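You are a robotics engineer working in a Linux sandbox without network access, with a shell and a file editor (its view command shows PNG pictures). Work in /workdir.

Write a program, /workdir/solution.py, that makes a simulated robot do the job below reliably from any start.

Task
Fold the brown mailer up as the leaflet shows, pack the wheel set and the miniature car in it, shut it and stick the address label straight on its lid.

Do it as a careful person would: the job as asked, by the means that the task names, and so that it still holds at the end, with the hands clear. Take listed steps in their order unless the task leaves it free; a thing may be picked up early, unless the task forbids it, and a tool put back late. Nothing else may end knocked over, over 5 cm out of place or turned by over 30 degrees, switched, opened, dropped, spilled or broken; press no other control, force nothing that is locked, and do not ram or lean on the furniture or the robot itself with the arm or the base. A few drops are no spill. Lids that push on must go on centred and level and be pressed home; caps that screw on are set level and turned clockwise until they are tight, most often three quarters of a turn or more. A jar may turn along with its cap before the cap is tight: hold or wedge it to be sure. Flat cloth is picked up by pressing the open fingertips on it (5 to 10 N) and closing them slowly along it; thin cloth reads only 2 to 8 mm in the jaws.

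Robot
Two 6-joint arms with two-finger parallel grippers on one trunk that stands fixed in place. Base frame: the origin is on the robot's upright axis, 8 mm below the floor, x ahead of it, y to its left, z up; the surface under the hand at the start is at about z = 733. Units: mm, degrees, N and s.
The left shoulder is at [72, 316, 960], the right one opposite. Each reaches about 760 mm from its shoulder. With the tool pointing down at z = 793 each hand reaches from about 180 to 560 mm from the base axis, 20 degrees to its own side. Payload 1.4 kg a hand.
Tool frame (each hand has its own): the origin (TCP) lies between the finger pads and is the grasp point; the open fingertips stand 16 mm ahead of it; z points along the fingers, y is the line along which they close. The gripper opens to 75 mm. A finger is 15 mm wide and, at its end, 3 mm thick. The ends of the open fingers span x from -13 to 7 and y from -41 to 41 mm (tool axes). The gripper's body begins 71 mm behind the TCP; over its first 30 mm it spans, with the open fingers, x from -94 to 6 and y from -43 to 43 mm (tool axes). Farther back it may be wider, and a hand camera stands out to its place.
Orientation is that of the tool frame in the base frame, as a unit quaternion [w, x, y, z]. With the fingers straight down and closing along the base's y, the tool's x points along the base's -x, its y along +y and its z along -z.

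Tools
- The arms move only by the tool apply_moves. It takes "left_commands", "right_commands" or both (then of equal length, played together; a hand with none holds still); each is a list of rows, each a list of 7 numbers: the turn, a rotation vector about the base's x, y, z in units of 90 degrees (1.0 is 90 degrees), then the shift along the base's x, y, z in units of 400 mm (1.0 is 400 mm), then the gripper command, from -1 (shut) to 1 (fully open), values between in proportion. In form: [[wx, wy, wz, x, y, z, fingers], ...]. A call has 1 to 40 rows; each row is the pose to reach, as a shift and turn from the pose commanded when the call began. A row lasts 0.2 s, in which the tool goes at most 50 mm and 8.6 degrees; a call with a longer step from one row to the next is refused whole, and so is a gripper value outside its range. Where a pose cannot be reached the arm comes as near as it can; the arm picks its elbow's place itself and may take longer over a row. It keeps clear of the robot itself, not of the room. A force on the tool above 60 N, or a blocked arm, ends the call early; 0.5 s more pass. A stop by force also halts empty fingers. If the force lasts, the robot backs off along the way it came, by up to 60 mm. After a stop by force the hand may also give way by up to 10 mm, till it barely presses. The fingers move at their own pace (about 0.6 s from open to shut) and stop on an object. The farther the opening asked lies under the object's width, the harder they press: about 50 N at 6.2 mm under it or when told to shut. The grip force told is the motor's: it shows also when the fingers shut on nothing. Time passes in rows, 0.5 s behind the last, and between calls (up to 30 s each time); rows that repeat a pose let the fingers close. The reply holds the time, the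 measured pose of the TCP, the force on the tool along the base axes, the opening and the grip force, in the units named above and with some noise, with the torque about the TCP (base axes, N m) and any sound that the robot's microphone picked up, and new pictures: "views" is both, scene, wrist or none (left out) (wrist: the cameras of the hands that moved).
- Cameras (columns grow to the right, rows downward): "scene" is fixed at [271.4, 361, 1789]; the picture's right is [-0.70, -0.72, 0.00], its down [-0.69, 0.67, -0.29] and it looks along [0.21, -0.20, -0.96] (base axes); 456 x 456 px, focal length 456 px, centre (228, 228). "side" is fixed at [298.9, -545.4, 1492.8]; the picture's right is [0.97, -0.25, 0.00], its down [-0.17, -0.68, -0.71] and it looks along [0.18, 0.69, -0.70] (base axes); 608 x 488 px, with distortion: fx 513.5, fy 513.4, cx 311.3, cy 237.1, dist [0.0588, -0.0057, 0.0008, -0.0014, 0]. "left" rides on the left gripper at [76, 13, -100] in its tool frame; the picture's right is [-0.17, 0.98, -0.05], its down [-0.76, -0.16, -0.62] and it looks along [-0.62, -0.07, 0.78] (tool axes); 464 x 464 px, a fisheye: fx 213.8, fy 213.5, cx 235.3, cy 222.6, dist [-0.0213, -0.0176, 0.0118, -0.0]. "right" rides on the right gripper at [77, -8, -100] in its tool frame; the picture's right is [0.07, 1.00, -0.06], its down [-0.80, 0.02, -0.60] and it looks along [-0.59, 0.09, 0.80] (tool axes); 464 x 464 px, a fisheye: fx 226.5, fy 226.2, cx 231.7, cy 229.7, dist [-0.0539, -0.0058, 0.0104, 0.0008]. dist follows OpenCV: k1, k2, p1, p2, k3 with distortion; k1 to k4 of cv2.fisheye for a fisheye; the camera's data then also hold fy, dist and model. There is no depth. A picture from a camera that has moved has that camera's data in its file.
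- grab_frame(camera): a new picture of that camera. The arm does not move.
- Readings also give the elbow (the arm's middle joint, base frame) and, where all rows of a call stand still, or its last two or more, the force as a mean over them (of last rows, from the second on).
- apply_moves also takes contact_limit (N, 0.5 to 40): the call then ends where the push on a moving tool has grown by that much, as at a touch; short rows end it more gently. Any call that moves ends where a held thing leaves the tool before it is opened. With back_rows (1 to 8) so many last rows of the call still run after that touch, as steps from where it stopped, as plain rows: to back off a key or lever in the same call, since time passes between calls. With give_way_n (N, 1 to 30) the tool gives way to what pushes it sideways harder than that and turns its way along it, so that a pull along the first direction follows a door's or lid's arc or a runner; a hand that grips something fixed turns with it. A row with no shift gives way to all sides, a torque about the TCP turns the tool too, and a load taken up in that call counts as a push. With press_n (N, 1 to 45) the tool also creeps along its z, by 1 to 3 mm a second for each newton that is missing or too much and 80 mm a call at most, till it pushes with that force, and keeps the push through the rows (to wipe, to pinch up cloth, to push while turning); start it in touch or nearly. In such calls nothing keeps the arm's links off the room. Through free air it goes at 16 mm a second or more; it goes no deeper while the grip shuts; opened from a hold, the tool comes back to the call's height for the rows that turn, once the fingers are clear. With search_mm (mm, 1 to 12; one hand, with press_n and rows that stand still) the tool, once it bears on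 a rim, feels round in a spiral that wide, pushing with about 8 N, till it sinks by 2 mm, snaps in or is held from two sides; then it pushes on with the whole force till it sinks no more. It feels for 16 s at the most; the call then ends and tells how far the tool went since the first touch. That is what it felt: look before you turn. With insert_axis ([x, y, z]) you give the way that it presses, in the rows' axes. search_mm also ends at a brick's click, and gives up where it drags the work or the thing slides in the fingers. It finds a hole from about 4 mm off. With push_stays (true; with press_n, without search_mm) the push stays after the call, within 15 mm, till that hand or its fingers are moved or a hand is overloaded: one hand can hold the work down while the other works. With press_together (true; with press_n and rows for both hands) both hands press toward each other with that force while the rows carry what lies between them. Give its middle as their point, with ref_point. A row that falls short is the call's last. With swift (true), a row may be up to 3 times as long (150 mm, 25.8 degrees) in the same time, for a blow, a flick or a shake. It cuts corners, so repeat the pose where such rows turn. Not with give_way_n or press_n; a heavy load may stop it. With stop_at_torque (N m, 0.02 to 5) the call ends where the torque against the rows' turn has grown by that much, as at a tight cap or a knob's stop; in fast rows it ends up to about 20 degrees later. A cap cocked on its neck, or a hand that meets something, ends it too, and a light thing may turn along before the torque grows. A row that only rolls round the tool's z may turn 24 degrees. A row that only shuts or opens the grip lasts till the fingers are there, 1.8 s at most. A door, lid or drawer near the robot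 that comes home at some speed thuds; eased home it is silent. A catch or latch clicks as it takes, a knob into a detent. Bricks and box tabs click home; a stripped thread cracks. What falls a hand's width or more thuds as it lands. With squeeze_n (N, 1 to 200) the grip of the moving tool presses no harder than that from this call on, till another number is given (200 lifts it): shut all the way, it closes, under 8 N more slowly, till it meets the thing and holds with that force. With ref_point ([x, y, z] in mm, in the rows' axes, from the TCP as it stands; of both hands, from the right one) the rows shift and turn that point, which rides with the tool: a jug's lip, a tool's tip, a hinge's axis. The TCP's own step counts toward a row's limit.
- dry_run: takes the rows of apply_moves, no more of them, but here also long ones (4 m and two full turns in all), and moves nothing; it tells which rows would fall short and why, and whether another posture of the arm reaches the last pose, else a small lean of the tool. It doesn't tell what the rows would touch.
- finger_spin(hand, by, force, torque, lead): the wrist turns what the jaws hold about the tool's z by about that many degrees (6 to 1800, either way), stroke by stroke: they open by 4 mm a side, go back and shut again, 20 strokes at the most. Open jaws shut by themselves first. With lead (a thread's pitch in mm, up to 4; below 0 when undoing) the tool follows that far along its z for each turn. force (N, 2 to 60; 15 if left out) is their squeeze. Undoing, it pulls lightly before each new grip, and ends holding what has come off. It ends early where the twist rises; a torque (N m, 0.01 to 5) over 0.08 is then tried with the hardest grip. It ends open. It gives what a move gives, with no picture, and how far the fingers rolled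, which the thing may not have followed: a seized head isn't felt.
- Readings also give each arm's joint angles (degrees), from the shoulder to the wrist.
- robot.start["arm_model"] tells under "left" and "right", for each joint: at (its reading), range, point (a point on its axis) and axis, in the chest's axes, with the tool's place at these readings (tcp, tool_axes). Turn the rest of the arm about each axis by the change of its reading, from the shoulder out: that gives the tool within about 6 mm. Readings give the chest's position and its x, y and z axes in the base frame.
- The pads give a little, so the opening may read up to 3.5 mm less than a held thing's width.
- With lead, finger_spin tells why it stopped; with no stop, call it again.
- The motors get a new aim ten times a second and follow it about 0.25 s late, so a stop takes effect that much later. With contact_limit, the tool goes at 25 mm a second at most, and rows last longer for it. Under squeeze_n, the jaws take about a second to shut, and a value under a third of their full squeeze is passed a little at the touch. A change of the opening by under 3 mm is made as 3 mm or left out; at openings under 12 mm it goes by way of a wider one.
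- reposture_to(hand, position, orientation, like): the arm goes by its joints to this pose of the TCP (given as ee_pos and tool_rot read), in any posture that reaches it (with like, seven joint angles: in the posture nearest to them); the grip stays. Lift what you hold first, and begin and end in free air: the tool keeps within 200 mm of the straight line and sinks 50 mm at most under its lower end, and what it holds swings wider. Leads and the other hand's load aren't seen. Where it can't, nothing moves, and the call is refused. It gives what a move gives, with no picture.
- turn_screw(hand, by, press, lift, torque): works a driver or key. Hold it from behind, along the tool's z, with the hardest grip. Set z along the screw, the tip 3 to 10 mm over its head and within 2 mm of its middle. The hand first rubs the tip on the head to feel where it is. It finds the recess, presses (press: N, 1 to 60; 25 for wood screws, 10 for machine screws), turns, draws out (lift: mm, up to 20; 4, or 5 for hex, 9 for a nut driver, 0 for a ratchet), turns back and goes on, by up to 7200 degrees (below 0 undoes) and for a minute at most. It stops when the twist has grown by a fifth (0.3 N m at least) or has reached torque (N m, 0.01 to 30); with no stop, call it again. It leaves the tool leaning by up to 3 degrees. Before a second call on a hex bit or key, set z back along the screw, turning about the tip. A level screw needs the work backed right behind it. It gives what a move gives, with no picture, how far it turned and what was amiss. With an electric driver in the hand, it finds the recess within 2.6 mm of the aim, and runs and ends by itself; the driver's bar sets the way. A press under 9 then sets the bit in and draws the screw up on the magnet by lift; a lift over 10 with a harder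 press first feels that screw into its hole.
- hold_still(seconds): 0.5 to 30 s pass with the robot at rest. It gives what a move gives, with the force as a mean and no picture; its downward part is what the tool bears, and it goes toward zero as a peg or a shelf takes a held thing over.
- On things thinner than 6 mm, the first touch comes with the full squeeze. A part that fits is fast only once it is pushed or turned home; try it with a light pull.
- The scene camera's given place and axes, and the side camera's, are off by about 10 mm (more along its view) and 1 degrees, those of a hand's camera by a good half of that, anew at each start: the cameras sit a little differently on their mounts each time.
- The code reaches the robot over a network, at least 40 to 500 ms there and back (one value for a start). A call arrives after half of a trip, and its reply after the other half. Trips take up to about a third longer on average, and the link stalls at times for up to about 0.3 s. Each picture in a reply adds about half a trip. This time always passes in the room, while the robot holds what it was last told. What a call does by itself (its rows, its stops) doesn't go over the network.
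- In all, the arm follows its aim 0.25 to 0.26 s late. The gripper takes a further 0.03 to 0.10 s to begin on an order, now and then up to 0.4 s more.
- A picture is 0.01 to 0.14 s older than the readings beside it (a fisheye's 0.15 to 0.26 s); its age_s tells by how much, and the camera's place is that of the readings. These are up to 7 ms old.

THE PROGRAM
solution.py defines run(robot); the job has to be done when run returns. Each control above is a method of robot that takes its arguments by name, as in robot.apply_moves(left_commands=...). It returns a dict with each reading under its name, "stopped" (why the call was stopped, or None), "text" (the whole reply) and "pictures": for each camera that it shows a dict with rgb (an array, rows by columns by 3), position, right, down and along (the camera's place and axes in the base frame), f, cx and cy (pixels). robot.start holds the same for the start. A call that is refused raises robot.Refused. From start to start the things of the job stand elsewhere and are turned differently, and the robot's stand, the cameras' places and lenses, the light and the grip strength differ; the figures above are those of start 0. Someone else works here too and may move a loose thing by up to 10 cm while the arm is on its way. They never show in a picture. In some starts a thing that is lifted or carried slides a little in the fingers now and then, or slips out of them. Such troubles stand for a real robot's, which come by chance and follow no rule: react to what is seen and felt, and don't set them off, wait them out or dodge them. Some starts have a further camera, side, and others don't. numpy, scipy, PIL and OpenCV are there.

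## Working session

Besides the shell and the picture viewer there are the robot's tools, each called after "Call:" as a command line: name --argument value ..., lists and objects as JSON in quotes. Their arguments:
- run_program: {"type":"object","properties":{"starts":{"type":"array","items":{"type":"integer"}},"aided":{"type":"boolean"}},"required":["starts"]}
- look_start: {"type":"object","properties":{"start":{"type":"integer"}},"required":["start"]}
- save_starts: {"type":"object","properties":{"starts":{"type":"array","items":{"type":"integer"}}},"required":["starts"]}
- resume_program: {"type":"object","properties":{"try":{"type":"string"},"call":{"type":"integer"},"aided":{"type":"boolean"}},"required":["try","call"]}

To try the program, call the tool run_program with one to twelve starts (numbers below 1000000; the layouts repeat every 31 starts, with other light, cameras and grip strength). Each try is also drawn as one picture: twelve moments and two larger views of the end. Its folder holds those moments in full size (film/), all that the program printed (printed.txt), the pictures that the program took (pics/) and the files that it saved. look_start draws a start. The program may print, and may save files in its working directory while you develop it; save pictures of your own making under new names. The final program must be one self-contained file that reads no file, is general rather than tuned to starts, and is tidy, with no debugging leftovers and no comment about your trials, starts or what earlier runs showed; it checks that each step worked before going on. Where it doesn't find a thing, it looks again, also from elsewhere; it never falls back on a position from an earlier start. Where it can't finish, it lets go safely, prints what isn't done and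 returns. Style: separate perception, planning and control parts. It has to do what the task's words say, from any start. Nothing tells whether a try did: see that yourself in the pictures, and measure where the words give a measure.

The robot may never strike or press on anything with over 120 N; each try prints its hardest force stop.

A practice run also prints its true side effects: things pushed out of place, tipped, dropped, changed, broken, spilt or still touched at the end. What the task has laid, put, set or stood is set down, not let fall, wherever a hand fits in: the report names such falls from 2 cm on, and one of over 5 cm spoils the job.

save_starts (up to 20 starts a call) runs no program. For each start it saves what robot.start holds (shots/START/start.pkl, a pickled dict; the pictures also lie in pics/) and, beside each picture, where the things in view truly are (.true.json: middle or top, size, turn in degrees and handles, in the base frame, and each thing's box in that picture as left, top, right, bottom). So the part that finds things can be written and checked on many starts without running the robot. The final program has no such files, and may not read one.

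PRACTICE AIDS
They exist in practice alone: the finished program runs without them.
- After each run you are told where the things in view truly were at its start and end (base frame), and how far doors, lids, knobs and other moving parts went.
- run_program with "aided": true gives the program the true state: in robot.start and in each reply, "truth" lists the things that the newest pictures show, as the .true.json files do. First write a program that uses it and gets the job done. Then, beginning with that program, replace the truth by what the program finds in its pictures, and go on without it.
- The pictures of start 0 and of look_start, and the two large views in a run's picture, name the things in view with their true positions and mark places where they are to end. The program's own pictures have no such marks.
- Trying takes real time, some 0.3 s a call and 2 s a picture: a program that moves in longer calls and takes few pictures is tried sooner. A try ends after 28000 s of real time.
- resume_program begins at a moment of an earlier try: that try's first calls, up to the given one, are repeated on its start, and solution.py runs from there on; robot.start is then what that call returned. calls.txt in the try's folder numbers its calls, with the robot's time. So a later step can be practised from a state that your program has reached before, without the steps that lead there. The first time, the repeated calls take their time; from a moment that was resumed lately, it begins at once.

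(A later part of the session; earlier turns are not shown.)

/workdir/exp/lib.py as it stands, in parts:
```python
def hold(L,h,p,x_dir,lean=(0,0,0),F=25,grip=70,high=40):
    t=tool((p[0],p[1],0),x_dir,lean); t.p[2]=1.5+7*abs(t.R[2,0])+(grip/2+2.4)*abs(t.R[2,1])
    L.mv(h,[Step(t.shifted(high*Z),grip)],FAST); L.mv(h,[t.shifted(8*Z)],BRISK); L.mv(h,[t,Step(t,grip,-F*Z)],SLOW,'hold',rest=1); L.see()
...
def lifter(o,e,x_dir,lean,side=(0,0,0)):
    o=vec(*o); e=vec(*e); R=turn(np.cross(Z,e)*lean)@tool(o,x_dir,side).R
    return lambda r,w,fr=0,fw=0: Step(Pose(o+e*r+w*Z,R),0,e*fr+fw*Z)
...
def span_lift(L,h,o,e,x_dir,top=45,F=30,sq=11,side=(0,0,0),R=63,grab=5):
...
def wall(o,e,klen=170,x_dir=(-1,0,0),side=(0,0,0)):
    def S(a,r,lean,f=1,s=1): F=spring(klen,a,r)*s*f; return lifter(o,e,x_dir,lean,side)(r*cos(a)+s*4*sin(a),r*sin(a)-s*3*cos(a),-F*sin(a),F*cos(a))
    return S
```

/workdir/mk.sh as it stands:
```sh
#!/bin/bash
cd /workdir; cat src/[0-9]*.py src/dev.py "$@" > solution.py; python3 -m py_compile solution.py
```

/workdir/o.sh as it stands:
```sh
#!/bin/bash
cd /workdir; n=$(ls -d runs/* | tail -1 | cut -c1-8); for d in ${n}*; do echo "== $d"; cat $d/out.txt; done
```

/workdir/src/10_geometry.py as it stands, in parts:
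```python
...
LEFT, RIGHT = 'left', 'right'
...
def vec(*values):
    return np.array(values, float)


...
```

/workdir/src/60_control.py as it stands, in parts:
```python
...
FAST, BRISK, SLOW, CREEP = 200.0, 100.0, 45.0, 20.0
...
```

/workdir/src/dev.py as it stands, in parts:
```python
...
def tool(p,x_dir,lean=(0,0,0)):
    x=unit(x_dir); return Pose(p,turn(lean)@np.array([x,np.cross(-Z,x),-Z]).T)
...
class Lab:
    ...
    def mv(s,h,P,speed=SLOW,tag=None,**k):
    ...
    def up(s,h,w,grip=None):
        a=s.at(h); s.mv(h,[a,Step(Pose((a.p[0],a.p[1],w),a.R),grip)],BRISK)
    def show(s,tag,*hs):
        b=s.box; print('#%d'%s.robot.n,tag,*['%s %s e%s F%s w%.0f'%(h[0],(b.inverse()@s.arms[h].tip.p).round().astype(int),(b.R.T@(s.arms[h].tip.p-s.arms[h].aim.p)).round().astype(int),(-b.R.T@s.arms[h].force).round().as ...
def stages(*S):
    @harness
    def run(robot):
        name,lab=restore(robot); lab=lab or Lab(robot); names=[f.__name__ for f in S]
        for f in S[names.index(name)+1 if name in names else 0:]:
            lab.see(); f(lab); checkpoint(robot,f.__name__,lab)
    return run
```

```bash
cd /workdir && cat src/dev.py exp/lib.py exp/e10.py
```

```text
# ---- practice harness -------------------------------------------------------------------------------
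import pickle, os, sys, time, io, contextlib, traceback
np.set_printoptions(precision=1, suppress=True, linewidth=220)
SHORT={'back wall':'B','front wall':'F','lid':'lid','tuck flap':'flap'}
for _n,_s in (('left','l'),('right','r')):
    SHORT.update({_n+' back ear':_s+'be',_n+' front ear':_s+'fe',_n+' outer wall':_s+'O',_n+' wall top':_s+'T',_n+' inner wall':_s+'I',_n+' lid wing':_s+'W'})
def truth_of(reply):
    T={t['name']:t for t in reply.get('truth',[])}
    ang={SHORT[n[13:]]:t['now'] for n,t in T.items() if 'now' in t and n[13:] in SHORT}
    return T,ang
def truth_line(reply):
    T,ang=truth_of(reply); m=T.get('brown mailer')
    return ('box %s %.0f t%d '%([int(x) for x in m['centre']],m['yaw'],m.get('tilt',0)) if m else '')+' '.join('%s=%.0f'%(k,ang[k]) for k in SHORT.values() if abs(ang.get(k,0))>=1)
class Tap:
    def __init__(s,robot):
        s._r=robot; s.start=robot.start; s.Refused=robot.Refused; s.n=0; s.last=s.moved=robot.start; s.nmoved=0; s.f=open('calls.pkl','wb'); pickle.dump(('start',{},robot.start),s.f)
    def __getattr__(s,name):
        def call(**kw):
            r=getattr(s._r,name)(**kw); s.n+=1; s.last=r
            if 'left_ee_pos' in r: s.moved=r; s.nmoved=s.n
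            pickle.dump((name,kw,r),s.f); s.f.flush()
            if r.get('stopped'): print('#%d STOPPED'%s.n,r['stopped'])
            extra=[l for l in r['text'].split('\n') if not l.startswith(('t:','left_','right_','chest','left joints allow','right joints allow','taken'))]
            if extra: print('#%d'%s.n,extra)
            return r
        return call
def harness(body):
    def run(robot):
        with open('out.txt','w',buffering=1) as f, contextlib.redirect_stdout(f):
            try: body(Tap(robot))
            except Exception: traceback.print_exc(file=f)
    return run
def offline(arms,run):
    cal=pickle.load(open('/workdir/cal_off.pkl','rb'))
    for h in HANDS:
        x=cal[(run,h)]; arms[h].errors=ArmErrors(h,np.r_[x[:6]+x[18:24]*[0,1,1,0,0,0],x[12:18],-x[24:30],x[30:33],x[42:44],x[6:12]]); arms[h].take_reading_as_aim()
def tool(p,x_dir,lean=(0,0,0)):
    x=unit(x_dir); return Pose(p,turn(lean)@np.array([x,np.cross(-Z,x),-Z]).T)
def true_box(reply):
    T,_=truth_of(reply); m=T['brown mailer']; a=[0];b=[m['centre'][0]+1j*m['centre'][1]]
    for k,v in {'back wall':53.5j,'front wall':-53.5j,'left outer wall':-88.3,'right outer wall':88.3}.items():
        t=T.get('brown mailer '+k)
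        if t: a.append(v); b.append(t['pivot'][0]+1j*t['pivot'][1])
    a=np.array(a);b=np.array(b); yaw=m['yaw']
    if len(a)>2: yaw+=np.clip(wrap(np.degrees(np.angle(((b-b.mean())*np.conj(a-a.mean())).sum()))-yaw),-.5,.5)*.7
    c=(b-a*np.exp(1j*np.radians(yaw))).mean()
    return level_pose(c.real,c.imag,(m['centre'][2]+sum(m['foot_top_z']))/3,yaw)

import glob
def _key(r): return '%.2f_%.1f_%.1f'%(r['t'],r['left_ee_pos'][0],r['right_ee_pos'][1])
class _P(pickle.Pickler):
    def persistent_id(s,o): return 'robot' if isinstance(o,Tap) else ('cls:'+o.__name__ if isinstance(o,type) and globals().get(o.__name__) is o and o.__module__==Pose.__module__ else None)
class _U(pickle.Unpickler):
    def persistent_load(s,i): return s.robot if i=='robot' else globals()[i[4:]]
def checkpoint(robot,name,state):
    with open('ck_%s.pkl'%_key(robot.moved),'wb') as f: _P(f).dump((name,robot.nmoved,state))
    print('== checkpoint',name,'call',robot.nmoved,'t=%.0f'%robot.moved['t'])
def restore(robot):
    if robot.start['t']==0: return None,None
    k=np.array(_key(robot.start).split('_'),float); fs=sorted(glob.glob('/workdir/runs/*/ck_*.pkl'))[::-1]
    d=[np.abs((np.array(os.path.basename(f)[3:-4].split('_'),float)-k)).sum() for f in fs]; f=fs[int(np.argmin(d))]
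    u=_U(open(f,'rb')); u.robot=robot; name,robot.n,state=u.load(); print('resumed',name,f.split('/')[3],'%.2f'%min(d)); robot.nmoved=robot.n
    return name,state
def aimed(p,along,x_dir):
    z=unit(along); x=unit(np.asarray(x_dir,float)-z*(z@np.asarray(x_dir,float))); return Pose(p,np.array([x,np.cross(z,x),z]).T)
class Lab:
    def __init__(s,robot):
        s.robot=robot; s.arms=Arms(robot); s.box=true_box(robot.last); s.z=s.box.p[2]; offline(s.arms,'004_start18' if s.z>725 else '004_start8')
    def see(s):
        b=true_box(s.robot.moved); s.box=level_pose(b.p[0],b.p[1],s.z,b.yaw); s.ang=truth_of(s.robot.moved)[1]
    def mv(s,h,P,speed=SLOW,tag=None,**k):
        paths=P if h is None else {h:P}; out={}
        for g,P in paths.items():
            P=[p if isinstance(p,Step) else Step(p) for p in P]; out[g]=[Step(s.box@p.pose,p.grip,s.box.R@p.push) for p in P]
            lean=max(s.arms[g].errors.within_reach(p.pose).gap(p.pose)[1] for p in out[g])
            if lean>3: print('LEAN',g,tag,'%.0f'%lean)
        r=s.arms.move(out,speed,**k)
        if tag: s.show(tag,*paths)
        return r
    def at(s,h): return s.box.inverse()@s.arms[h].aim
    def up(s,h,w,grip=None):
        a=s.at(h); s.mv(h,[a,Step(Pose((a.p[0],a.p[1],w),a.R),grip)],BRISK)
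    def show(s,tag,*hs):
        b=s.box; print('#%d'%s.robot.n,tag,*['%s %s e%s F%s w%.0f'%(h[0],(b.inverse()@s.arms[h].tip.p).round().astype(int),(b.R.T@(s.arms[h].tip.p-s.arms[h].aim.p)).round().astype(int),(-b.R.T@s.arms[h].force).round().astype(int),s.arms[h].width) for h in hs],truth_line(s.robot.moved))
def stages(*S):
    @harness
    def run(robot):
        name,lab=restore(robot); lab=lab or Lab(robot); names=[f.__name__ for f in S]
        for f in S[names.index(name)+1 if name in names else 0:]:
            lab.see(); f(lab); checkpoint(robot,f.__name__,lab)
    return run
def hold(L,h,p,x_dir,lean=(0,0,0),F=25,grip=70,high=40):
    t=tool((p[0],p[1],0),x_dir,lean); t.p[2]=1.5+7*abs(t.R[2,0])+(grip/2+2.4)*abs(t.R[2,1])
    L.mv(h,[Step(t.shifted(high*Z),grip)],FAST); L.mv(h,[t.shifted(8*Z)],BRISK); L.mv(h,[t,Step(t,grip,-F*Z)],SLOW,'hold',rest=1); L.see()
def spring(klen,a,r): return klen*0.0175*min(a,.42*a+7)/r
def lifter(o,e,x_dir,lean,side=(0,0,0)):
    o=vec(*o); e=vec(*e); R=turn(np.cross(Z,e)*lean)@tool(o,x_dir,side).R
    return lambda r,w,fr=0,fw=0: Step(Pose(o+e*r+w*Z,R),0,e*fr+fw*Z)
def edge_lift(L,h,T,R,klen,top=55,N=4.5,back=True):
    L.mv(h,[T(R+10,70)],FAST); L.mv(h,[T(R+6,8)],BRISK); L.mv(h,[T(R+6,-1),T(R+6,-1,0,-4)],SLOW,rest=2)
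    L.mv(h,[T(R+2.5,-1,-N,-2)],CREEP,'edge',rest=2)
    F=lambda a: spring(klen,a,R)
    L.mv(h,[T(R*cos(a)+2.5,R*sin(a)-1,-N*cos(a)-F(a)*sin(a),F(a)*cos(a)-N*sin(a)*.6) for a in np.linspace(0,top,7)[1:]],SLOW,'lift')
    if back: L.mv(h,[T(R*cos(25)+6,R*sin(25)),T(R+10,R*.3),T(R+4,2)],SLOW,'released')

def span_lift(L,h,o,e,x_dir,top=45,F=30,sq=11,side=(0,0,0),R=63,grab=5):
    o=vec(*o); e=vec(*e); a=(75-R)/2
    def T(roll,grip,F=0,w=0):
        Rr=turn(np.cross(e,Z)*(roll-2.3)); Rm=Rr@tool(Z,x_dir,side).R
        return Step(Pose(o-a*e+(1.5+w+7*abs(Rm[2,0]))*Z+Rr@e*(grip or R+grab)/2,Rm),grip,(0,0,-F))
    L.mv(h,[T(0,75,w=40)],FAST); L.mv(h,[T(0,75),T(0,75,12)],SLOW,rest=1)
    L.mv(h,[T(0,R+grab,12)],SLOW,'shut',rest=2); L.arms[h].step.grip=0
    L.mv(h,[T(r,0,F) for r in np.linspace(3,top,6)],SLOW,'rolled',squeeze_n=sq)
    L.mv(h,[T(r,0,F) for r in np.linspace(top,top*.35,4)[1:]],SLOW); t=L.at(h); L.arms[h].step.grip=L.arms[h].width
    L.mv(h,[Step(t,R+grab+1,-10*Z),Step(t.shifted(e*3),75,-5*Z)],SLOW,rest=2,squeeze_n=200); L.mv(h,[t.shifted(e*3+5*Z),t.shifted(e*10+15*Z),t.shifted(e*10+45*Z)],BRISK,'off')

def wall(o,e,klen=170,x_dir=(-1,0,0),side=(0,0,0)):
    def S(a,r,lean,f=1,s=1): F=spring(klen,a,r)*s*f; return lifter(o,e,x_dir,lean,side)(r*cos(a)+s*4*sin(a),r*sin(a)-s*3*cos(a),-F*sin(a),F*cos(a))
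    return S
def cage(L):
    b0=L.box; goal=level_pose(400,0,L.z,0); pts={LEFT:(vec(-118,125,0),vec(-102,121,0)),RIGHT:(vec(149,-68,0),vec(141,-60,0))}
    def S(h,b,p,w,F=0,sq=0):
        p=b@(p+w*Z); d=unit(b.R@(pts[OTHER[h]][1]-pts[h][1]))
        return Step(tool(p,(arm_foot(h)-p)*(1,1,0)),0,d*sq-F*Z)
    A=L.arms
    A.move({h:[S(h,b0,pts[h][0],40)] for h in HANDS},FAST)
    A.move({h:[S(h,b0,pts[h][0],0),S(h,b0,pts[h][0],-1.5,3)] for h in HANDS},SLOW,rest=2); L.show('down',*HANDS)
    A.move({h:[S(h,b0,pts[h][1],-1.5,1.5,1.5)] for h in HANDS},CREEP,rest=1); L.show('in',*HANDS)
    for k in range(2):
        A.move({h:[S(h,b0.toward(goal,f),pts[h][1],-1.5,1.5,1.5) for f in np.linspace(k/2,k/2+.5,7)[1:]] for h in HANDS},SLOW); L.see(); L.show('turn',*HANDS)
    A.move({h:[S(h,goal,pts[h][0],0),S(h,goal,pts[h][0],60)] for h in HANDS},SLOW); L.show('up')
def sweep_path(T,R,klen,lean,a0,a1,d=16):
    F=lambda a,r: spring(klen,a,r); r=R-d
    P=[T(R*cos(a)+4-d*sin(lean),R*sin(a)-d*cos(lean),-F(a,R)*sin(a)-1,F(a,R)*cos(a)) for a in np.arange(a0,90-lean,10)]
    return P+[T(r*cos(a)+4*sin(a),r*sin(a)-3*cos(a),-F(a,r)*sin(a),F(a,r)*cos(a)) for a in np.arange(a1,max(a0,90-lean),-10)[::-1]]
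def flap(L):
    L.mv(RIGHT,[tool((0,-100,70),(-1,0,0))],FAST)
    span_lift(L,LEFT,(0,220.3,0),Y,(-1,0,0),45,R=55.7)
def back(L):
    T=lifter((0,53.5,0),Y,(-1,0,0),45); S=wall((0,53.5,0),Y)
    L.mv(LEFT,[T(240,45)],FAST)
    hold(L,RIGHT,(0,-30),(-1,0,0),(45,0,0),grip=0,F=22)
    L.mv(LEFT,[T(235,4),T(213,4)],SLOW,'under')
    for a,r,lean in ((10,205,60),(22,190,68),(35,165,68),(48,135,68),(60,105,62),(75,75,52),(90,52,45),(110,50,40),(125,50,30),(142,50,25)):
        L.mv(LEFT,[S(a,r,lean)],SLOW,'a=%d'%a)
    L.robot.grab_frame(camera='side')
    a=L.at(RIGHT); L.mv(RIGHT,[a,a.shifted((0,-20,15)),a.shifted((0,-170,40))],BRISK,'hold off')
    L.mv(LEFT,[S(155,50,20),S(170,50,15),S(180,50,15,2)],SLOW,'pressed',rest=2)
    L.robot.grab_frame(camera='side')
    L.mv(LEFT,[S(a,50,l,0) for a,l in ((170,15),(150,20),(130,25),(110,30),(90,40),(70,55))],SLOW,'released',rest=3)
    L.robot.grab_frame(camera='side')
def front(L):
    h=RIGHT; R=63.1
    L.mv(LEFT,[tool((-20,170,90),(-1,0,0)),tool((-120,150,245),(-1,0,0),(0,-20,0))],FAST)
    span_lift(L,h,(-30,-53.5,0),-Y,(-1,0,0),42,side=(0,-15,0))
    T=lifter((55,-53.5,0),-Y,(-1,0,0),45); L.mv(h,[T(R+15,40)],FAST)
    L.mv(LEFT,[tool((-120,0,245),(-1,0,0),(0,-30,0))],FAST)
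    hold(L,LEFT,(-70,20),(-1,0,0),(10,-30,0),grip=0,F=28,high=50)
    L.mv(h,[T(R+10,4),T(R-5,4)],SLOW,'under')
    S=wall((55,-53.5,0),-Y); S2=wall((55,-53.5,0),-Y,x_dir=(-1,-.5,0))
    L.mv(h,[S(20,54,55),S(35,50,60),S(50,47,55),S(70,45,45),S2(90,45,35)],SLOW,'90')
    L.mv(h,[S2(a,45,25) for a in (110,125,140)],SLOW,'140')
    L.mv(h,[S2(155,45,25),S2(170,45,25),S2(180,45,25,2)],SLOW,'pressed',rest=2)
    L.robot.grab_frame(camera='side')
    L.mv(h,[S2(a,47,l,0) for a,l in ((170,25),(150,25),(130,25),(110,30),(90,40),(70,45))],SLOW,'released',rest=3)
    L.mv(h,[tool((0,-220,130),(-1,-.5,0))],FAST); L.up(LEFT,85)
def turn_a(L):
    h=LEFT; t=tool((-30,-53.5,30),(-1,0,0),(0,-8,0))
    L.mv(h,[Step(t.shifted(55*Z),35)],BRISK); L.mv(h,[t,Step(t,0)],BRISK,'pinch',rest=3)
    b0=L.box; goal=level_pose(380,0,L.z,-90)
    L.arms.move({h:[b0.toward(goal,f)@t for f in np.linspace(0,1,9)[1:]]},BRISK,rest=1); L.box=goal; L.show('turned',h)
    L.mv(h,[Step(t,35)],rest=2); L.mv(h,[t.shifted(60*Z)],BRISK,'off'); L.robot.grab_frame(camera='side')
run=stages(cage,flap,back,front,turn_a)
```

```bash
cd /workdir && cat exp/e11.py; ls runs v; cat tools/common.py tools/cal1.py tools/mont.py
```

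```text
def cage(L):
    b0=L.box; goal=level_pose(400,0,L.z,0); pts={LEFT:(vec(-118,125,0),vec(-102,121,0)),RIGHT:(vec(149,-68,0),vec(141,-60,0))}
    def S(h,b,p,w,F=0,sq=0):
        p=b@(p+w*Z); d=unit(b.R@(pts[OTHER[h]][1]-pts[h][1]))
        return Step(tool(p,(arm_foot(h)-p)*(1,1,0)),0,d*sq-F*Z)
    A=L.arms
    A.move({h:[S(h,b0,pts[h][0],40)] for h in HANDS},FAST)
    A.move({h:[S(h,b0,pts[h][0],0),S(h,b0,pts[h][0],-1.5,3)] for h in HANDS},SLOW,rest=2); L.show('down',*HANDS)
    A.move({h:[S(h,b0,pts[h][1],-1.5,1.5,1.5)] for h in HANDS},CREEP,rest=1); L.show('in',*HANDS)
    for k in range(2):
        A.move({h:[S(h,b0.toward(goal,f),pts[h][1],-1.5,1.5,1.5) for f in np.linspace(k/2,k/2+.5,7)[1:]] for h in HANDS},SLOW); L.see(); L.show('turn',*HANDS)
    A.move({h:[S(h,goal,pts[h][0],0),S(h,goal,pts[h][0],60)] for h in HANDS},SLOW); L.show('up')
def sweep_path(T,R,klen,lean,a0,a1,d=16):
    F=lambda a,r: spring(klen,a,r); r=R-d
    P=[T(R*cos(a)+4-d*sin(lean),R*sin(a)-d*cos(lean),-F(a,R)*sin(a)-1,F(a,R)*cos(a)) for a in np.arange(a0,90-lean,10)]
    return P+[T(r*cos(a)+4*sin(a),r*sin(a)-3*cos(a),-F(a,r)*sin(a),F(a,r)*cos(a)) for a in np.arange(a1,max(a0,90-lean),-10)[::-1]]
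def flex(L):
    h=LEFT
    for xd in ((-1,0,0),(0,1,0)):
        t=tool((20,330,-1.5),xd); L.mv(h,[t.shifted(50*Z)],FAST) 
        t=tool((-60,310,-1.5),xd); L.mv(h,[t.shifted(30*Z),t,Step(t,0,-22*Z)],BRISK,rest=1)
        for d in (X,Y):
            P=[]
            for s in (1,-1,1): L.mv(h,[Step(t,0,-22*Z+7*s*d)],BRISK); P.append(L.box.inverse()@L.arms[h].tip.p)
            print(xd,d,((P[0]+P[2])/2-P[1])/14*10)
        L.up(h,50)
def front(L):
    h=RIGHT; R=63.1; lean=15
    L.mv(LEFT,[tool((0,250,70),(-1,0,0))],FAST); span_lift(L,h,(-30,-53.5,0),-Y,(-1,0,0),45,side=(0,-15,0))
    T=lifter((0,-53.5,0),-Y,(-1,0,0),40); L.mv(h,[T(R+15,40)],FAST)
    hold(L,LEFT,(0,35),(-1,0,0),(-35,0,0),grip=0,F=30,high=50)
    L.mv(h,[T(R+10,3),T(R-3,3)],SLOW,'under')
    P=sweep_path(T,R,170,40,20,49); L.mv(h,P,SLOW,'45')
    r=R-14
    def S(a,s=1,f=1,lean=20): F=spring(170,a,r)*s*f; return lifter((0,-53.5,0),-Y,(-1,0,0),lean)(r*cos(a)+s*4*sin(a),r*sin(a)-s*3*cos(a),-F*sin(a),F*cos(a))
    for a in range(60,181,20): L.mv(h,[S(a,lean=max(20,100-a))],SLOW,'a %d'%a,rest=2)
    L.mv(h,[S(180,f=2)],SLOW,'pressed',rest=2)
    for a in range(170,80,-20): L.mv(h,[S(a+10,f=0),S(a,f=0)],SLOW,'rel %d'%a,rest=2)
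    L.mv(h,[S(60,f=0)],SLOW,'released',rest=2)
    T=lifter((0,-53.5,0),-Y,(-1,0,0),0)
    for b in (80,60,30,0):
        L.mv(h,[T(25,80),T(-25,80),T(-25,45)]+[S(a,-1,.5,0) for a in np.arange(100,b-1,-10)]+[T(r,2,0,-10)]*(b==0),SLOW,'back',rest=2)
        L.mv(h,[S(a,-1,0,0) for a in np.arange(b,120,15)]+[T(-25,80)],SLOW,'released')
run=stages(cage,front)
runs:
003_start8
004_start18
004_start8
005_start18
006_start18
007_start18
008_start8
009_start18
009_start8
010_start39
010_start49
010_start70
010_start8
010_start80
011_start18
012_start8
013_start8
014_start8
015_start8
016_start8
017_start8
018_start8
019_start8
020_start8

v:
a.png
b.png
blank_avg.png
c.png
import json,glob,pickle,numpy as np,cv2
def load(s):
    d=pickle.load(open(f'/workdir/shots/{s}/start.pkl','rb'))
    T={}
    for f in glob.glob(f'/workdir/shots/{s}/pics/*.true.json'):
        for t in json.load(open(f))['things']: T[t['name']]=t
    return d,T
def project(p,P):
    P=np.asarray(P,float); sh=P.shape[:-1]
    Q=(P.reshape(-1,3)-np.array(p['position']))@np.array([p['right'],p['down'],p['along']]).T
    x,y,z=Q.T
    m=p.get('model'); f=p['f']; fy=p.get('fy',f)
    if m=='fisheye':
        r=np.hypot(x,y)+1e-9; th=np.arctan2(r,z); k=p['dist']
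        td=th*(1+k[0]*th**2+k[1]*th**4+k[2]*th**6+k[3]*th**8)
        u,v=x/r*td,y/r*td
    else:
        u,v=x/z,y/z
        if m=='radial':
            k1,k2,p1,p2,k3=p['dist']; r2=u*u+v*v; g=1+k1*r2+k2*r2**2+k3*r2**3
            u,v=u*g+2*p1*u*v+p2*(r2+2*u*u),v*g+p1*(r2+2*v*v)+2*p2*u*v
    return np.stack([u*f+p['cx'],v*fy+p['cy']],-1).reshape(sh+(2,))
def warp(p,P,interp=cv2.INTER_CUBIC):
    uv=(project(p,P)-0.5).astype(np.float32)
    return cv2.remap(np.ascontiguousarray(p['rgb'][...,::-1]),uv[...,0],uv[...,1],interp)
exec(open('/workdir/src/base0.py').read()); exec(open('/workdir/src/kin0.py').read())
import sys; sys.path.insert(0,'/workdir/tools')
from common import *; from mont import mont
from scipy.optimize import least_squares
HALF=[(12,-116.6),(85,-116.6),None,(85,-114),(110,-113),(135,-99),(135,-60),None,(88,-53.5),(151.4,-53.5),None,(153,-50),(220,-48),None,(220,-17),(220,17),None,(220,48),(153,50),None,(151.4,53.5),(88,53.5),None,(135,60),(135,99),(110,113),(92,113.7),None,(90,122),(100,127),(110,135),(120,146),(131,161),(131,192),(77,212),None,(72.5,222),(72.5,254),None,(50,276),(0,276)]
def samples(HALF,step=5):
    P=[];N=[]
    for a,b in zip(HALF[:-1],HALF[1:]):
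        if a is None or b is None: continue
        a=np.array(a,float);b=np.array(b,float);L=np.linalg.norm(b-a); t=(b-a)/L
        if L<10: continue
        for f in np.linspace(3,L-3,max(2,int(L/step))):
            p=a+t*f
            if 80<p[0]<140 and 50<abs(p[1])<60: continue
            for s in (1,-1): P.append([s*p[0],p[1],1.5]);N.append([s*t[1],-t[0],0])
    return np.array(P),np.array(N)
def true_pose(T):
    T={t['name']:t for t in T}
    loc={'':(0,0),' back wall':(0,53.5),' front wall':(0,-53.5),' lid':(0,116.7),' tuck flap':(0,220.3)}
    for n,s in (('left',-1),('right',1)):
        loc.update({f' {n} back ear':(85*s,85.8),f' {n} front ear':(85*s,-85.8),f' {n} inner wall':(158.1*s,0),f' {n} outer wall':(88.3*s,0),f' {n} wall top':(151.4*s,0),f' {n} lid wing':(77*s,166.9)})
    a=[];b=[]
    for k,v in loc.items():
        t=T.get('brown mailer'+k)
        if t: a.append(v); b.append(t.get('pivot',t['centre'])[:2])
    a=np.array(a)@[1,1j];b=np.array(b)@[1,1j]; r=((b-b.mean())*np.conj(a-a.mean())).sum(); r/=abs(r); c=b.mean()-r*a.mean()
    return np.array([c.real,c.imag,T['brown mailer']['centre'][2]]),Rz(np.angle(r))
def moved(p,x):
    q=dict(p); R=Rot.from_rotvec(np.radians(x[3:])).as_matrix(); q['position']=p['position']+x[:3]
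    for k in ('right','down','along'): q[k]=R@p[k]
    return q
def samp(img,uv): 
    uv=(uv-0.5).astype(np.float32); return cv2.remap(img,uv[...,0],uv[...,1],cv2.INTER_LINEAR)
def fit(p,c,R,H=HALF):
    P,N=samples(H); Pw=P@R.T+c; Nw=N@R.T
    face=((p['position']-Pw)*Nw).sum(1)>0; Pw[face,2]-=3
    img=p['rgb'].astype(np.float32); L=np.log(cv2.GaussianBlur(img,(0,0),0.7)+4)
    F=np.dstack([L[...,0]-L[...,1],L[...,1]-L[...,2],L.mean(2)*0.2])
    g=np.array([[u,v,1.5] for u in range(-80,81,10) for v in range(-80,200,10)])@R.T+c
    f=samp(F,project(p,g)[None])[0]; f=f[f[:,0]>0.2]; card=np.median(f,0)
    D=np.linalg.norm(F-card,axis=2); M=np.clip((D-0.06)/0.1,0,1).astype(np.float32)
    dark=(F[...,2]<card[2]-0.02)&(F[...,1]<card[1]-.25)
    x=np.zeros(6)
    for rad,sc in ((30,8),(20,4),(10,2),(5,1),(3,.5),(3,.4)):
        q=moved(p,x); uv=project(q,Pw); T=np.cross([0,0,1],Nw); t=project(q,Pw+T*.5)-uv; n=np.c_[t[:,1],-t[:,0]]; n/=np.linalg.norm(n,axis=1)[:,None]
        n*=np.sign(((project(q,Pw+Nw*.5)-uv)*n).sum(1))[:,None]
        o=np.arange(-rad-3,rad+3.01,0.5); pts=uv[:,None]+n[:,None]*o[None,:,None]
        m=samp(M,pts); k=np.r_[-np.ones(6),0,np.ones(6)]/6
        r=np.array([np.correlate(a,k,'valid') for a in m]); i=(r-0.004*abs(o[6:-6])).argmax(1); ok=r.max(1)>0.55
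        off=o[6:-6][i]
        if rad<=3:
            G=samp(np.ascontiguousarray(img[...,1]+img[...,2]),uv[:,None]+n[:,None]*(off[:,None]+np.arange(-3.5,3.6,.5))[...,None])
            d=np.clip(np.diff(G,axis=1),0,None)**2; off=off+(d*np.arange(-3.25,3.3,.5)).sum(1)/(d.sum(1)+1e-6)
        e=uv+n*off[:,None]
        ok&=(samp(L[...,1].copy(),(e+3*n)[None])[0]>samp(L[...,1].copy(),(e-3*n)[None])[0]+.1)&(np.hypot(*(e-232).T)<215)
        if ok.sum()<30: return None
        s=least_squares(lambda x:np.r_[((project(moved(p,x),Pw[ok])-e[ok])*n[ok]).sum(1),x*[.02,.02,.02,.1,.1,.1]*sc],x,loss='cauchy',f_scale=sc)
        x=s.x
    r=s.fun[:-6]
    return dict(x=x,P=P[ok],Pw=Pw[ok],e=e[ok],n=n[ok],r=r,cam=moved(p,x),inl=(abs(r)<.7).sum(),idx=np.nonzero(ok)[0])
if __name__=='__main__':
  for run in sys.argv[1:]:
    log=pickle.load(open(f'/workdir/runs/{run}/log.pkl','rb')); c,R=true_pose(log[0]['r']['truth']); out=[]
    for l in log:
        if l['tag'] in HANDS:
            h=l['tag']; r=l['r']; p=r['pictures'][h]; f=fit(p,c,R)
            if f is None: print('none'); continue
            x=f['x']; dR=Rot.from_rotvec(np.radians(x[3:])).as_matrix(); tcp=np.array(r[h+'_ee_pos']); Rt=quat_mat(r[h+'_tool_rot'])
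            d=p['position']+x[:3]+dR@(tcp-p['position'])-tcp
            if len(out)%3==0: print(h[0],joints(r,h).round(0),'n',len(f['r']),f['inl'],'%.2f'%np.median(abs(f['r'])),'dTCP',d,'rot',x[3:],'tool',Rt.T@x[3:])
            f.update(h=h,q=joints(r,h),tcp=tcp,Rt=Rt,p=p,c=c,R=R,w=r[h+'_grip_width']); out.append(f)
    pickle.dump(out,open(f'/workdir/runs/{run}/fits.pkl','wb'))
import sys, cv2, numpy as np
def mont(files, cols, scale=1.0, labels=None):
    ims=[cv2.imread(f) if isinstance(f,str) else f for f in files]
    ims=[cv2.resize(i,None,fx=scale,fy=scale,interpolation=cv2.INTER_CUBIC if scale>1 else cv2.INTER_AREA) for i in ims]
    h=max(i.shape[0] for i in ims); w=max(i.shape[1] for i in ims)
    rows=(len(ims)+cols-1)//cols
    out=np.zeros((rows*h,cols*w,3),np.uint8)
    for k,i in enumerate(ims):
        r,c=divmod(k,cols); out[r*h:r*h+i.shape[0],c*w:c*w+i.shape[1]]=i
        if labels: cv2.putText(out,str(labels[k]),(c*w+4,r*h+16),0,0.55,(0,255,0),2)
    return out
if __name__=='__main__':
    o,cols,scale=sys.argv[1],int(sys.argv[2]),float(sys.argv[3])
    fs=sys.argv[4:]
    cv2.imwrite(o,mont(fs,cols,scale,[f.split('/')[-1][:-4] if not f.startswith('shots') else f.split('/')[1] for f in fs]))
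```

View /workdir/start0/pics/000_side.png

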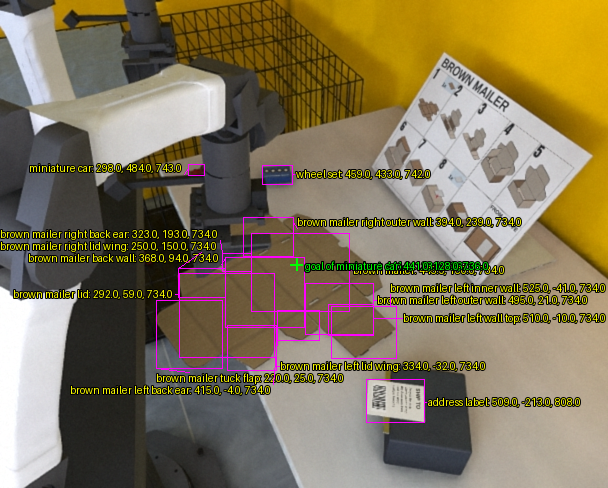

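```bash
cd /workdir && cat > exp/e12.py <<'EOF'
def cage(L): pass
def lifts(L):
    L.mv(RIGHT,[tool((0,-100,70),(-1,0,0))],FAST)
    span_lift(L,LEFT,(0,220.3,0),Y,(-1,0,0),45,R=55.7)
    span_lift(L,RIGHT,(-30,-53.5,0),-Y,(-1,0,0),45,side=(0,-15,0))
def front(L):
    h=RIGHT; R=63.1
    T=lifter((20,-53.5,0),-Y,(-1,0,0),45); L.mv(h,[T(R+15,40)],FAST)
    hold(L,LEFT,(0,40),(-1,0,0),(-35,0,0),grip=0,F=22,high=50)
    L.mv(h,[T(R+10,4),T(R-5,4)],SLOW,'under')
    S=wall((20,-53.5,0),-Y)
    L.mv(h,[S(20,54,55),S(35,50,60),S(50,47,55),S(70,45,45),S(90,45,40)],SLOW,'90')
    L.mv(h,[S(a,45,40) for a in (110,125,140)],SLOW,'140')
    L.mv(h,[S(155,45,40)],SLOW,'155',rest=2)
    s=S(162,45,45); s.push=vec(0,0,-10); L.mv(h,[s],SLOW,'pressed',rest=2)
def back(L):
    T=lifter((0,53.5,0),Y,(-1,0,0),45); S=wall((0,53.5,0),Y)
    L.up(LEFT,45); L.mv(LEFT,[T(240,45)],FAST)
    L.mv(LEFT,[T(235,4),T(213,4)],SLOW,'under')
    L.mv(LEFT,[S(*x) for x in ((10,205,60),(22,190,68),(35,165,68),(48,135,68),(60,105,62),(75,75,52),(90,52,45))],SLOW,'90')
    L.mv(LEFT,[S(110,50,40),S(125,50,30),S(135,50,25)],SLOW,'135',rest=1)
    L.robot.grab_frame(camera='side')
    L.mv(LEFT,[S(150,50,20)],SLOW,'150',rest=1)
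    L.mv(LEFT,[S(160,50,20)],SLOW,'160',rest=1)
    L.robot.grab_frame(camera='side')
    L.mv(LEFT,[S(a,50,l,0) for a,l in ((150,20),(130,25),(110,30),(90,40),(70,55),(50,60))],SLOW,'released',rest=3)
    S=wall((20,-53.5,0),-Y)
    L.mv(RIGHT,[S(a,47,l,0) for a,l in ((150,45),(130,45),(110,45),(90,45),(70,45))],SLOW,'released',rest=3)
    L.robot.grab_frame(camera='side')
run=stages(cage,lifts,front,back)
EOF
./mk.sh exp/lib.py exp/e12.py
```

```text
(no output)
```

Call:
resume_program --try "012_start8" --call 6 --aided true

```text
start 8: the program ran to its end; ended at 97 s after 36 calls; force stops 0; side effects: swap box back is still touched; picture: runs/021_start8/film.png
truly, at the start (base frame, mm): brown mailer middle [442.0, -12.0, 719.0], turned -100.0 degrees; wheel set middle [705.0, 207.0, 727.0], turned -59.0 degrees; brown mailer inside top [446.0, -13.0, 721.0], turned -100.0 degrees; miniature car middle [430.0, 376.0, 728.0], turned 141.0 degrees; address label middle [439.0, -373.0, 793.0], turned -86.0 degrees; brown mailer left front ear middle [378.0, 109.0, 719.0], turned to -0.0 degrees (shut 90.0, open 0.0); brown mailer right front ear middle [341.0, -105.0, 719.0], turned to -0.0 degrees (shut 90.0, open 0.0); brown mailer left inner wall middle [474.0, 174.0, 719.0], turned to 0.0 degrees (shut 90.0, open 0.0); brown mailer left wall top middle [469.0, 140.0, 719.0], turned to 0.0 degrees (shut 90.0, open 0.0); brown mailer left outer wall middle [463.0, 106.0, 719.0], turned to -0.0 degrees (shut 90.0, open 0.0); brown mailer right wall top middle [416.0, -165.0, 719.0], turned to 0.0 degrees (shut 90.0, open 0.0); brown mailer right outer wall middle [422.0, -131.0, 719.0], turned to -0.0 degrees (shut 90.0, open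 0.0); brown mailer right inner wall middle [410.0, -199.0, 719.0], turned to 0.0 degrees (shut 90.0, open 0.0); brown mailer front wall middle [359.0, 2.0, 719.0], turned to 0.0 degrees (shut 90.0, open 0.0); brown mailer right back ear middle [506.0, -134.0, 719.0], turned to 0.0 degrees (shut 90.0, open 0.0); brown mailer left back ear middle [543.0, 80.0, 719.0], turned to 0.0 degrees (shut 90.0, open 0.0)
truly, at the end (base frame, mm): brown mailer middle [394.0, -3.0, 722.0], turned -1.0 degrees; wheel set middle [705.0, 207.0, 727.0], turned -59.0 degrees; brown mailer inside top [395.0, 1.0, 723.0], turned -1.0 degrees; miniature car middle [430.0, 376.0, 728.0], turned 141.0 degrees; address label middle [439.0, -373.0, 793.0], turned -86.0 degrees; brown mailer front wall middle [393.0, -55.0, 755.0], turned to 89.9 degrees (shut 90.0, open 0.0); brown mailer lid middle [397.0, 109.0, 819.0], turned to -0.9 degrees (shut 90.0, open 0.0); brown mailer back wall middle [396.0, 66.0, 747.0], turned to 62.5 degrees (shut 90.0, open 0.0); brown mailer right front ear middle [501.0, -65.0, 755.0], turned to -18.5 degrees (shut 90.0, open 0.0); brown mailer right lid wing middle [497.0, 107.0, 819.0], turned to 0.1 degrees (shut 90.0, open 0.0); brown mailer left lid wing middle [296.0, 111.0, 819.0], turned to 0.4 degrees (shut 90.0, open 0.0); brown mailer right back ear middle [504.0, 64.0, 745.0], turned to -1.1 degrees (shut 90.0, open 0.0); brown mailer tuck flap middle [397.0, 142.0, 890.0], turned to 17.3 degrees (shut 90.0, open 0.0); brown mailer left back ear middle [287.0, 68.0, 745.0], turned to -1.1 degrees (shut 90.0, open 0.0); brown mailer left front ear middle [286.0, -61.0, 754.0], turned to -18.5 degrees (shut 90.0, open 0.0); brown mailer right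 outer wall middle [514.0, -5.0, 722.0], turned to 0.0 degrees (shut 90.0, open 0.0)
truly, parts that move: brown mailer left front ear turns from 90 (shut) to 0 (open) degrees: -0 at the start, -37 to -0 on the way, -18.5 at the end; brown mailer right front ear turns from 90 (shut) to 0 (open) degrees: -0 at the start, -37 to -0 on the way, -18.5 at the end; brown mailer left inner wall turns from 90 (shut) to 0 (open) degrees: 0 at the start, 0 to 0 on the way, 0 at the end; brown mailer left wall top turns from 90 (shut) to 0 (open) degrees: 0 at the start, 0 to 0 on the way, -0 at the end; brown mailer left outer wall turns from 90 (shut) to 0 (open) degrees: -0 at the start, -0.6 to -0 on the way, -0.6 at the end; brown mailer right wall top turns from 90 (shut) to 0 (open) degrees: 0 at the start, 0 to 0.2 on the way, 0.1 at the end; brown mailer right outer wall turns from 90 (shut) to 0 (open) degrees: -0 at the start, -0 to -0 on the way, 0 at the end; brown mailer right inner wall turns from 90 (shut) to 0 (open) degrees: 0 at the start, 0 to 0 on the way, 0 at the end
```

```bash
cd /workdir && ./o.sh; d=$(ls -d runs/* | tail -1); python3 tools/mont.py v/a.png 3 0.8 $d/pics/*side.png
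```

```text
== runs/021_start8
resumed cage 012_start8 0.10
#10 shut l [  0 247  -1] e[ 0  6 -2] F[ -1  -3 -13] w61 box [394, -3, 720] -1 t0 
#11 rolled l [  0 238  23] e[0 5 1] F[ -1  -2 -30] w58 box [394, -3, 720] -1 t0 flap=49
#14 off l [ -1 252  52] e[-1  2 -2] F[2 1 1] w75 box [394, -3, 720] -1 t0 flap=16
#17 shut r [-31 -84   3] e[-1 -2  1] F[  1   3 -14] w68 box [394, -3, 719] -1 t0 flap=16
#18 rolled r [-34 -72  28] e[-4  0  2] F[  0   2 -32] w63 box [394, -3, 719] -1 t0 F=47 flap=16
#21 off r [-31 -91  53] e[-1  0 -3] F[ 1 -1  1] w75 box [394, -3, 720] -1 t0 F=16 flap=16
== checkpoint lifts call 21 t=52
#25 hold l [-3 41  2] e[-3  1 -1] F[ -1  -2 -24] w0 box [394, -3, 719] -1 t0 F=16
#26 under r [  22 -111    6] e[2 0 2] F[-1  1  0] w0 box [394, -3, 719] -1 t0 F=16
#27 90 r [ 22 -62  43] e[ 2 -5 -2] F[0 5 0] w0 box [394, -3, 719] -1 t0 F=84
#28 140 r [ 20 -25  31] e[ 0 -3  0] F[ 1  5 -5] w0 box [394, -3, 719] -1 t0 F=135 lfe=-1 rfe=-1
#29 155 r [ 20 -22  28] e[ 0 -7  6] F[ 3  7 -9] w0 box [394, -3, 719] -1 t0 F=140 lfe=-12 rfe=-12
#30 pressed r [ 22 -18  26] e[ 2 -6  9] F[ -1   5 -16] w0 box [394, -3, 719] -1 t0 F=146 lfe=-24 rfe=-24
== checkpoint front call 30 t=70
#33 under l [ -1 268   2] e[-1  1 -2] F[-2 -2  0] w0 box [394, -3, 719] -1 t0 F=149 flap=18 lfe=-30 rfe=-30
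#34 90 l [ 3 53 61] e[ 3 -4  9] F[ 2 -3 -3] w0 box [394, -3, 719] -1 t0 B=92 F=149 lid=3 flap=21 lfe=-32 rfe=-32
#35 135 l [ 2 11 45] e[  2 -10   7] F[-2 -1 -5] w0 box [394, -3, 719] -1 t0 B=134 F=149 lid=-2 flap=18 lfe=-32 rfe=-32
#37 150 l [ 2  8 41] e[ 2 -4 14] F[ 1 -4 -9] w0 box [394, -3, 719] -1 t0 B=138 F=150 lid=-8 flap=17 lbe=-5 lfe=-34 rbe=-5 rfe=-34
#38 160 l [ 3  6 38] e[ 3 -2 18] F[  3  -6 -11] w0 box [394, -3, 719] -1 t0 B=141 F=150 lid=-13 flap=17 lbe=-10 lfe=-36 rbe=-10 rfe=-36
#40 released l [ 1 86 51] e[ 1 -3 14] F[ 0  0 -3] w0 box [394, -3, 719] -1 t0 B=60 F=150 flap=17 lbe=-1 lfe=-37 rbe=-1 rfe=-37
#41 released r [ 20 -73  42] e[ 0  0 -1] F[ 0 -1  0] w0 box [394, -3, 722] -1 t2 B=62 F=90 flap=17 lbe=-1 lfe=-18 rbe=-1 rfe=-18
== checkpoint back call 41 t=97
```

View /workdir/v/a.png

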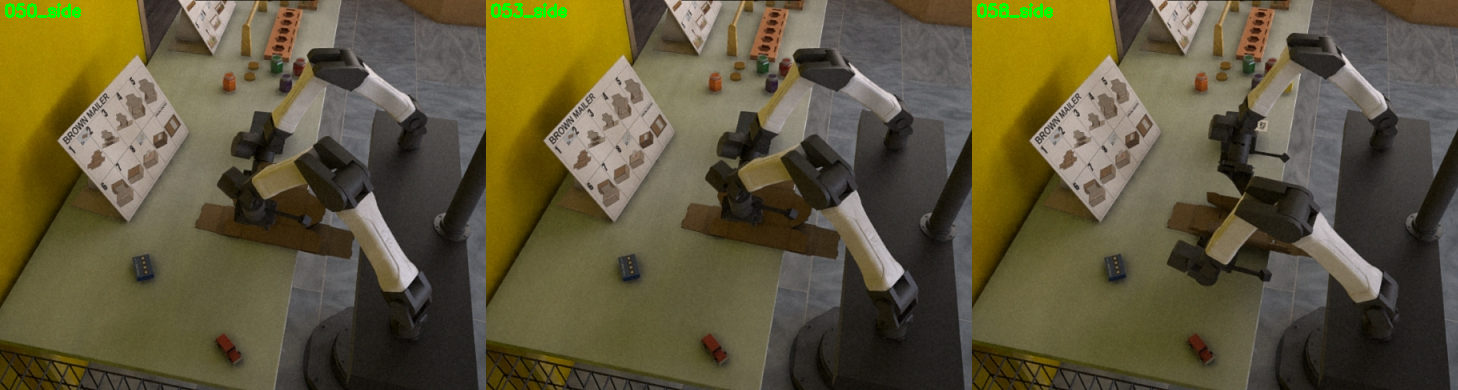

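```bash
cd /workdir && tail -15 runs/019_start8/out.txt | cut -c1-150; grep -h "a 1[468]0\|pressed\|released" runs/013_start8/out.txt runs/014_start8/out.txt | cut -c1-150 | head -14
```

```text
#19 under l [ -1 268   3] e[-1  1 -1] F[-1 -2  1] w0 box [394, -3, 719] -1 t0 flap=18
#20 a=10 l [ -1 260  31] e[-1  4 -2] F[ 3  1 -1] w0 box [394, -3, 719] -1 t0 B=3 lid=3 flap=24
#21 a=22 l [  0 235  65] e[ 0  4 -3] F[ 2  1 -1] w0 box [394, -3, 719] -1 t0 B=11 lid=9 flap=26
#22 a=35 l [  1 197  88] e[ 1  6 -4] F[-2 -3  2] w0 box [394, -3, 719] -1 t0 B=23 lid=14 flap=23
#23 a=48 l [  0 151  96] e[ 0  4 -2] F[-2 -4  2] w0 box [394, -3, 719] -1 t0 B=39 lid=12 flap=21
#24 a=60 l [  1 112  89] e[1 3 0] F[-1 -3  0] w0 box [394, -3, 719] -1 t0 B=54 lid=9 flap=21
#25 a=75 l [ 0 78 72] e[0 1 1] F[ 2 -4 -2] w0 box [394, -3, 719] -1 t0 B=72 lid=5 flap=21
#26 a=90 l [ 2 53 61] e[ 2 -4  9] F[ 3 -3 -3] w0 box [394, -3, 719] -1 t0 B=92 lid=2 flap=21
#27 a=110 l [ 2 33 58] e[ 2 -7 10] F[ 1 -3 -3] w0 box [394, -3, 719] -1 t0 B=110 lid=2 flap=21
#28 a=125 l [ 2 18 50] e[  2 -10   7] F[ 2 -2 -3] w0 box [394, -3, 719] -1 t0 B=126 lid=2 flap=21
#29 a=142 l [ 2 10 43] e[ 2 -7 10] F[ 3 -3 -4] w0 box [394, -3, 719] -1 t0 B=136 lid=1 flap=22 lbe=-2 rbe=-2
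#31 hold off r [   1 -199   43] e[1 1 0] F[ 1 -1  2] w0 box [394, -3, 719] -1 t0 B=137 flap=22 lbe=-4 rbe=-4
#32 pressed l [ 2 -5 21] e[ 2 -9 18] F[  1   0 -15] w0 box [394, -3, 719] -1 t0 B=160 flap=22 lbe=-68 rbe=-68
#34 released l [-1 74 46] e[-1  0  0] F[1 0 0] w0 box [394, -3, 719] -1 t0 B=89 flap=22 lbe=-36 rbe=-36
== checkpoint back call 34 t=73
#25 released l [  0 285  17] e[ 0 -1  1] F[-1  0 -2] w0 box [394, -4, 720] -1 t0 
#27 released l [ -1 260  60] e[-1 -1  0] F[1 0 1] w0 box [394, -4, 720] -1 t0 
#42 released l [  0 285  17] e[ 0 -1  1] F[0 1 0] w0 box [394, -4, 720] -1 t0 
#44 released l [  0 262  59] e[ 0  1 -1] F[-1  0  1] w0 box [394, -4, 720] -1 t0 
#59 released l [  2 285  17] e[ 2 -1  0] F[ 2  1 -1] w0 box [394, -4, 720] -1 t0 
#61 released l [  0 262  57] e[ 0  1 -3] F[-2  0  2] w0 box [394, -4, 720] -1 t0 
```

```bash
cd /workdir && cat > exp/e13.py <<'EOF'
def lifts(L): pass
def dwell(L):
    h=RIGHT; R=63.1
    T=lifter((20,-53.5,0),-Y,(-1,0,0),45); L.mv(h,[T(R+15,40)],FAST)
    hold(L,LEFT,(0,40),(-1,0,0),(-35,0,0),grip=0,F=22,high=50)
    L.mv(h,[T(R+10,4),T(R-5,4)],SLOW)
    S=wall((20,-53.5,0),-Y)
    L.mv(h,[S(20,54,55),S(35,50,60),S(50,47,55)],SLOW)
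    for wait in (0,5,25,90):
        L.mv(h,[S(70,45,45),S(90,45,40),S(110,45,40),S(125,45,40)],SLOW,'folded',rest=1)
        for k in range(0,wait,30): L.robot.hold_still(seconds=min(30,wait-k))
        L.show('held %d'%wait,h)
        L.mv(h,[S(a,47,l,0) for a,l in ((110,40),(90,45),(70,45),(50,55),(40,60))],SLOW,'released',rest=3)
    L.robot.hold_still(seconds=30); L.show('later')
run=stages(lifts,dwell)
EOF
./mk.sh exp/lib.py exp/e13.py
```

```text
(no output)
```

Call:
resume_program --try "021_start8" --call 21 --aided true

```text
start 8: the program ran to its end; ended at 242 s after 20 calls; force stops 0; side effects: swap box is still touched; picture: runs/022_start8/film.png
truly, at the start (base frame, mm): brown mailer middle [442.0, -12.0, 719.0], turned -100.0 degrees; wheel set middle [705.0, 207.0, 727.0], turned -59.0 degrees; brown mailer inside top [446.0, -13.0, 721.0], turned -100.0 degrees; miniature car middle [430.0, 376.0, 728.0], turned 141.0 degrees; address label middle [439.0, -373.0, 793.0], turned -86.0 degrees; brown mailer left front ear middle [378.0, 109.0, 719.0], turned to -0.0 degrees (shut 90.0, open 0.0); brown mailer right front ear middle [341.0, -105.0, 719.0], turned to -0.0 degrees (shut 90.0, open 0.0); brown mailer left inner wall middle [474.0, 174.0, 719.0], turned to 0.0 degrees (shut 90.0, open 0.0); brown mailer left wall top middle [469.0, 140.0, 719.0], turned to 0.0 degrees (shut 90.0, open 0.0); brown mailer left outer wall middle [463.0, 106.0, 719.0], turned to -0.0 degrees (shut 90.0, open 0.0); brown mailer right wall top middle [416.0, -165.0, 719.0], turned to 0.0 degrees (shut 90.0, open 0.0); brown mailer right outer wall middle [422.0, -131.0, 719.0], turned to -0.0 degrees (shut 90.0, open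 0.0); brown mailer right inner wall middle [410.0, -199.0, 719.0], turned to 0.0 degrees (shut 90.0, open 0.0); brown mailer front wall middle [359.0, 2.0, 719.0], turned to 0.0 degrees (shut 90.0, open 0.0); brown mailer right back ear middle [506.0, -134.0, 719.0], turned to 0.0 degrees (shut 90.0, open 0.0); brown mailer left back ear middle [543.0, 80.0, 719.0], turned to 0.0 degrees (shut 90.0, open 0.0)
truly, at the end (base frame, mm): brown mailer middle [394.0, -3.0, 719.0], turned -1.0 degrees; wheel set middle [705.0, 207.0, 727.0], turned -59.0 degrees; brown mailer inside top [394.0, 1.0, 721.0], turned -1.0 degrees; miniature car middle [430.0, 376.0, 728.0], turned 141.0 degrees; address label middle [439.0, -373.0, 793.0], turned -86.0 degrees; brown mailer back wall middle [396.0, 82.0, 719.0], turned to 0.0 degrees (shut 90.0, open 0.0); brown mailer front wall middle [393.0, -65.0, 750.0], turned to 74.4 degrees (shut 90.0, open 0.0); brown mailer right front ear middle [502.0, -67.0, 748.0], turned to 0.0 degrees (shut 90.0, open 0.0); brown mailer left back ear middle [287.0, 83.0, 719.0], turned to -0.2 degrees (shut 90.0, open 0.0); brown mailer right back ear middle [504.0, 78.0, 720.0], turned to 0.0 degrees (shut 90.0, open 0.0); brown mailer lid middle [398.0, 165.0, 720.0], turned to -0.0 degrees (shut 90.0, open 0.0); brown mailer left outer wall middle [274.0, -1.0, 719.0], turned to -0.5 degrees (shut 90.0, open 0.0); brown mailer left front ear middle [285.0, -63.0, 748.0], turned to 0.0 degrees (shut 90.0, open 0.0); brown mailer right outer wall middle [514.0, -5.0, 720.0], turned to -0.0 degrees (shut 90.0, open 0.0); brown mailer left lid wing middle [297.0, 167.0, 720.0], turned to 0.4 degrees (shut 90.0, open 0.0); brown mailer right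 lid wing middle [498.0, 164.0, 720.0], turned to 0.0 degrees (shut 90.0, open 0.0)
truly, parts that move: brown mailer left front ear turns from 90 (shut) to 0 (open) degrees: -0 at the start, -0 to -0 on the way, 0 at the end; brown mailer right front ear turns from 90 (shut) to 0 (open) degrees: -0 at the start, -0 to -0 on the way, 0 at the end; brown mailer left inner wall turns from 90 (shut) to 0 (open) degrees: 0 at the start, 0 to 0 on the way, 0 at the end; brown mailer left wall top turns from 90 (shut) to 0 (open) degrees: 0 at the start, 0 to 0 on the way, -0 at the end; brown mailer left outer wall turns from 90 (shut) to 0 (open) degrees: -0 at the start, -0.5 to -0 on the way, -0.5 at the end; brown mailer right wall top turns from 90 (shut) to 0 (open) degrees: 0 at the start, 0 to 0.2 on the way, 0.1 at the end; brown mailer right outer wall turns from 90 (shut) to 0 (open) degrees: -0 at the start, -0 to -0 on the way, -0 at the end; brown mailer right inner wall turns from 90 (shut) to 0 (open) degrees: 0 at the start, 0 to 0 on the way, 0 at the end
```

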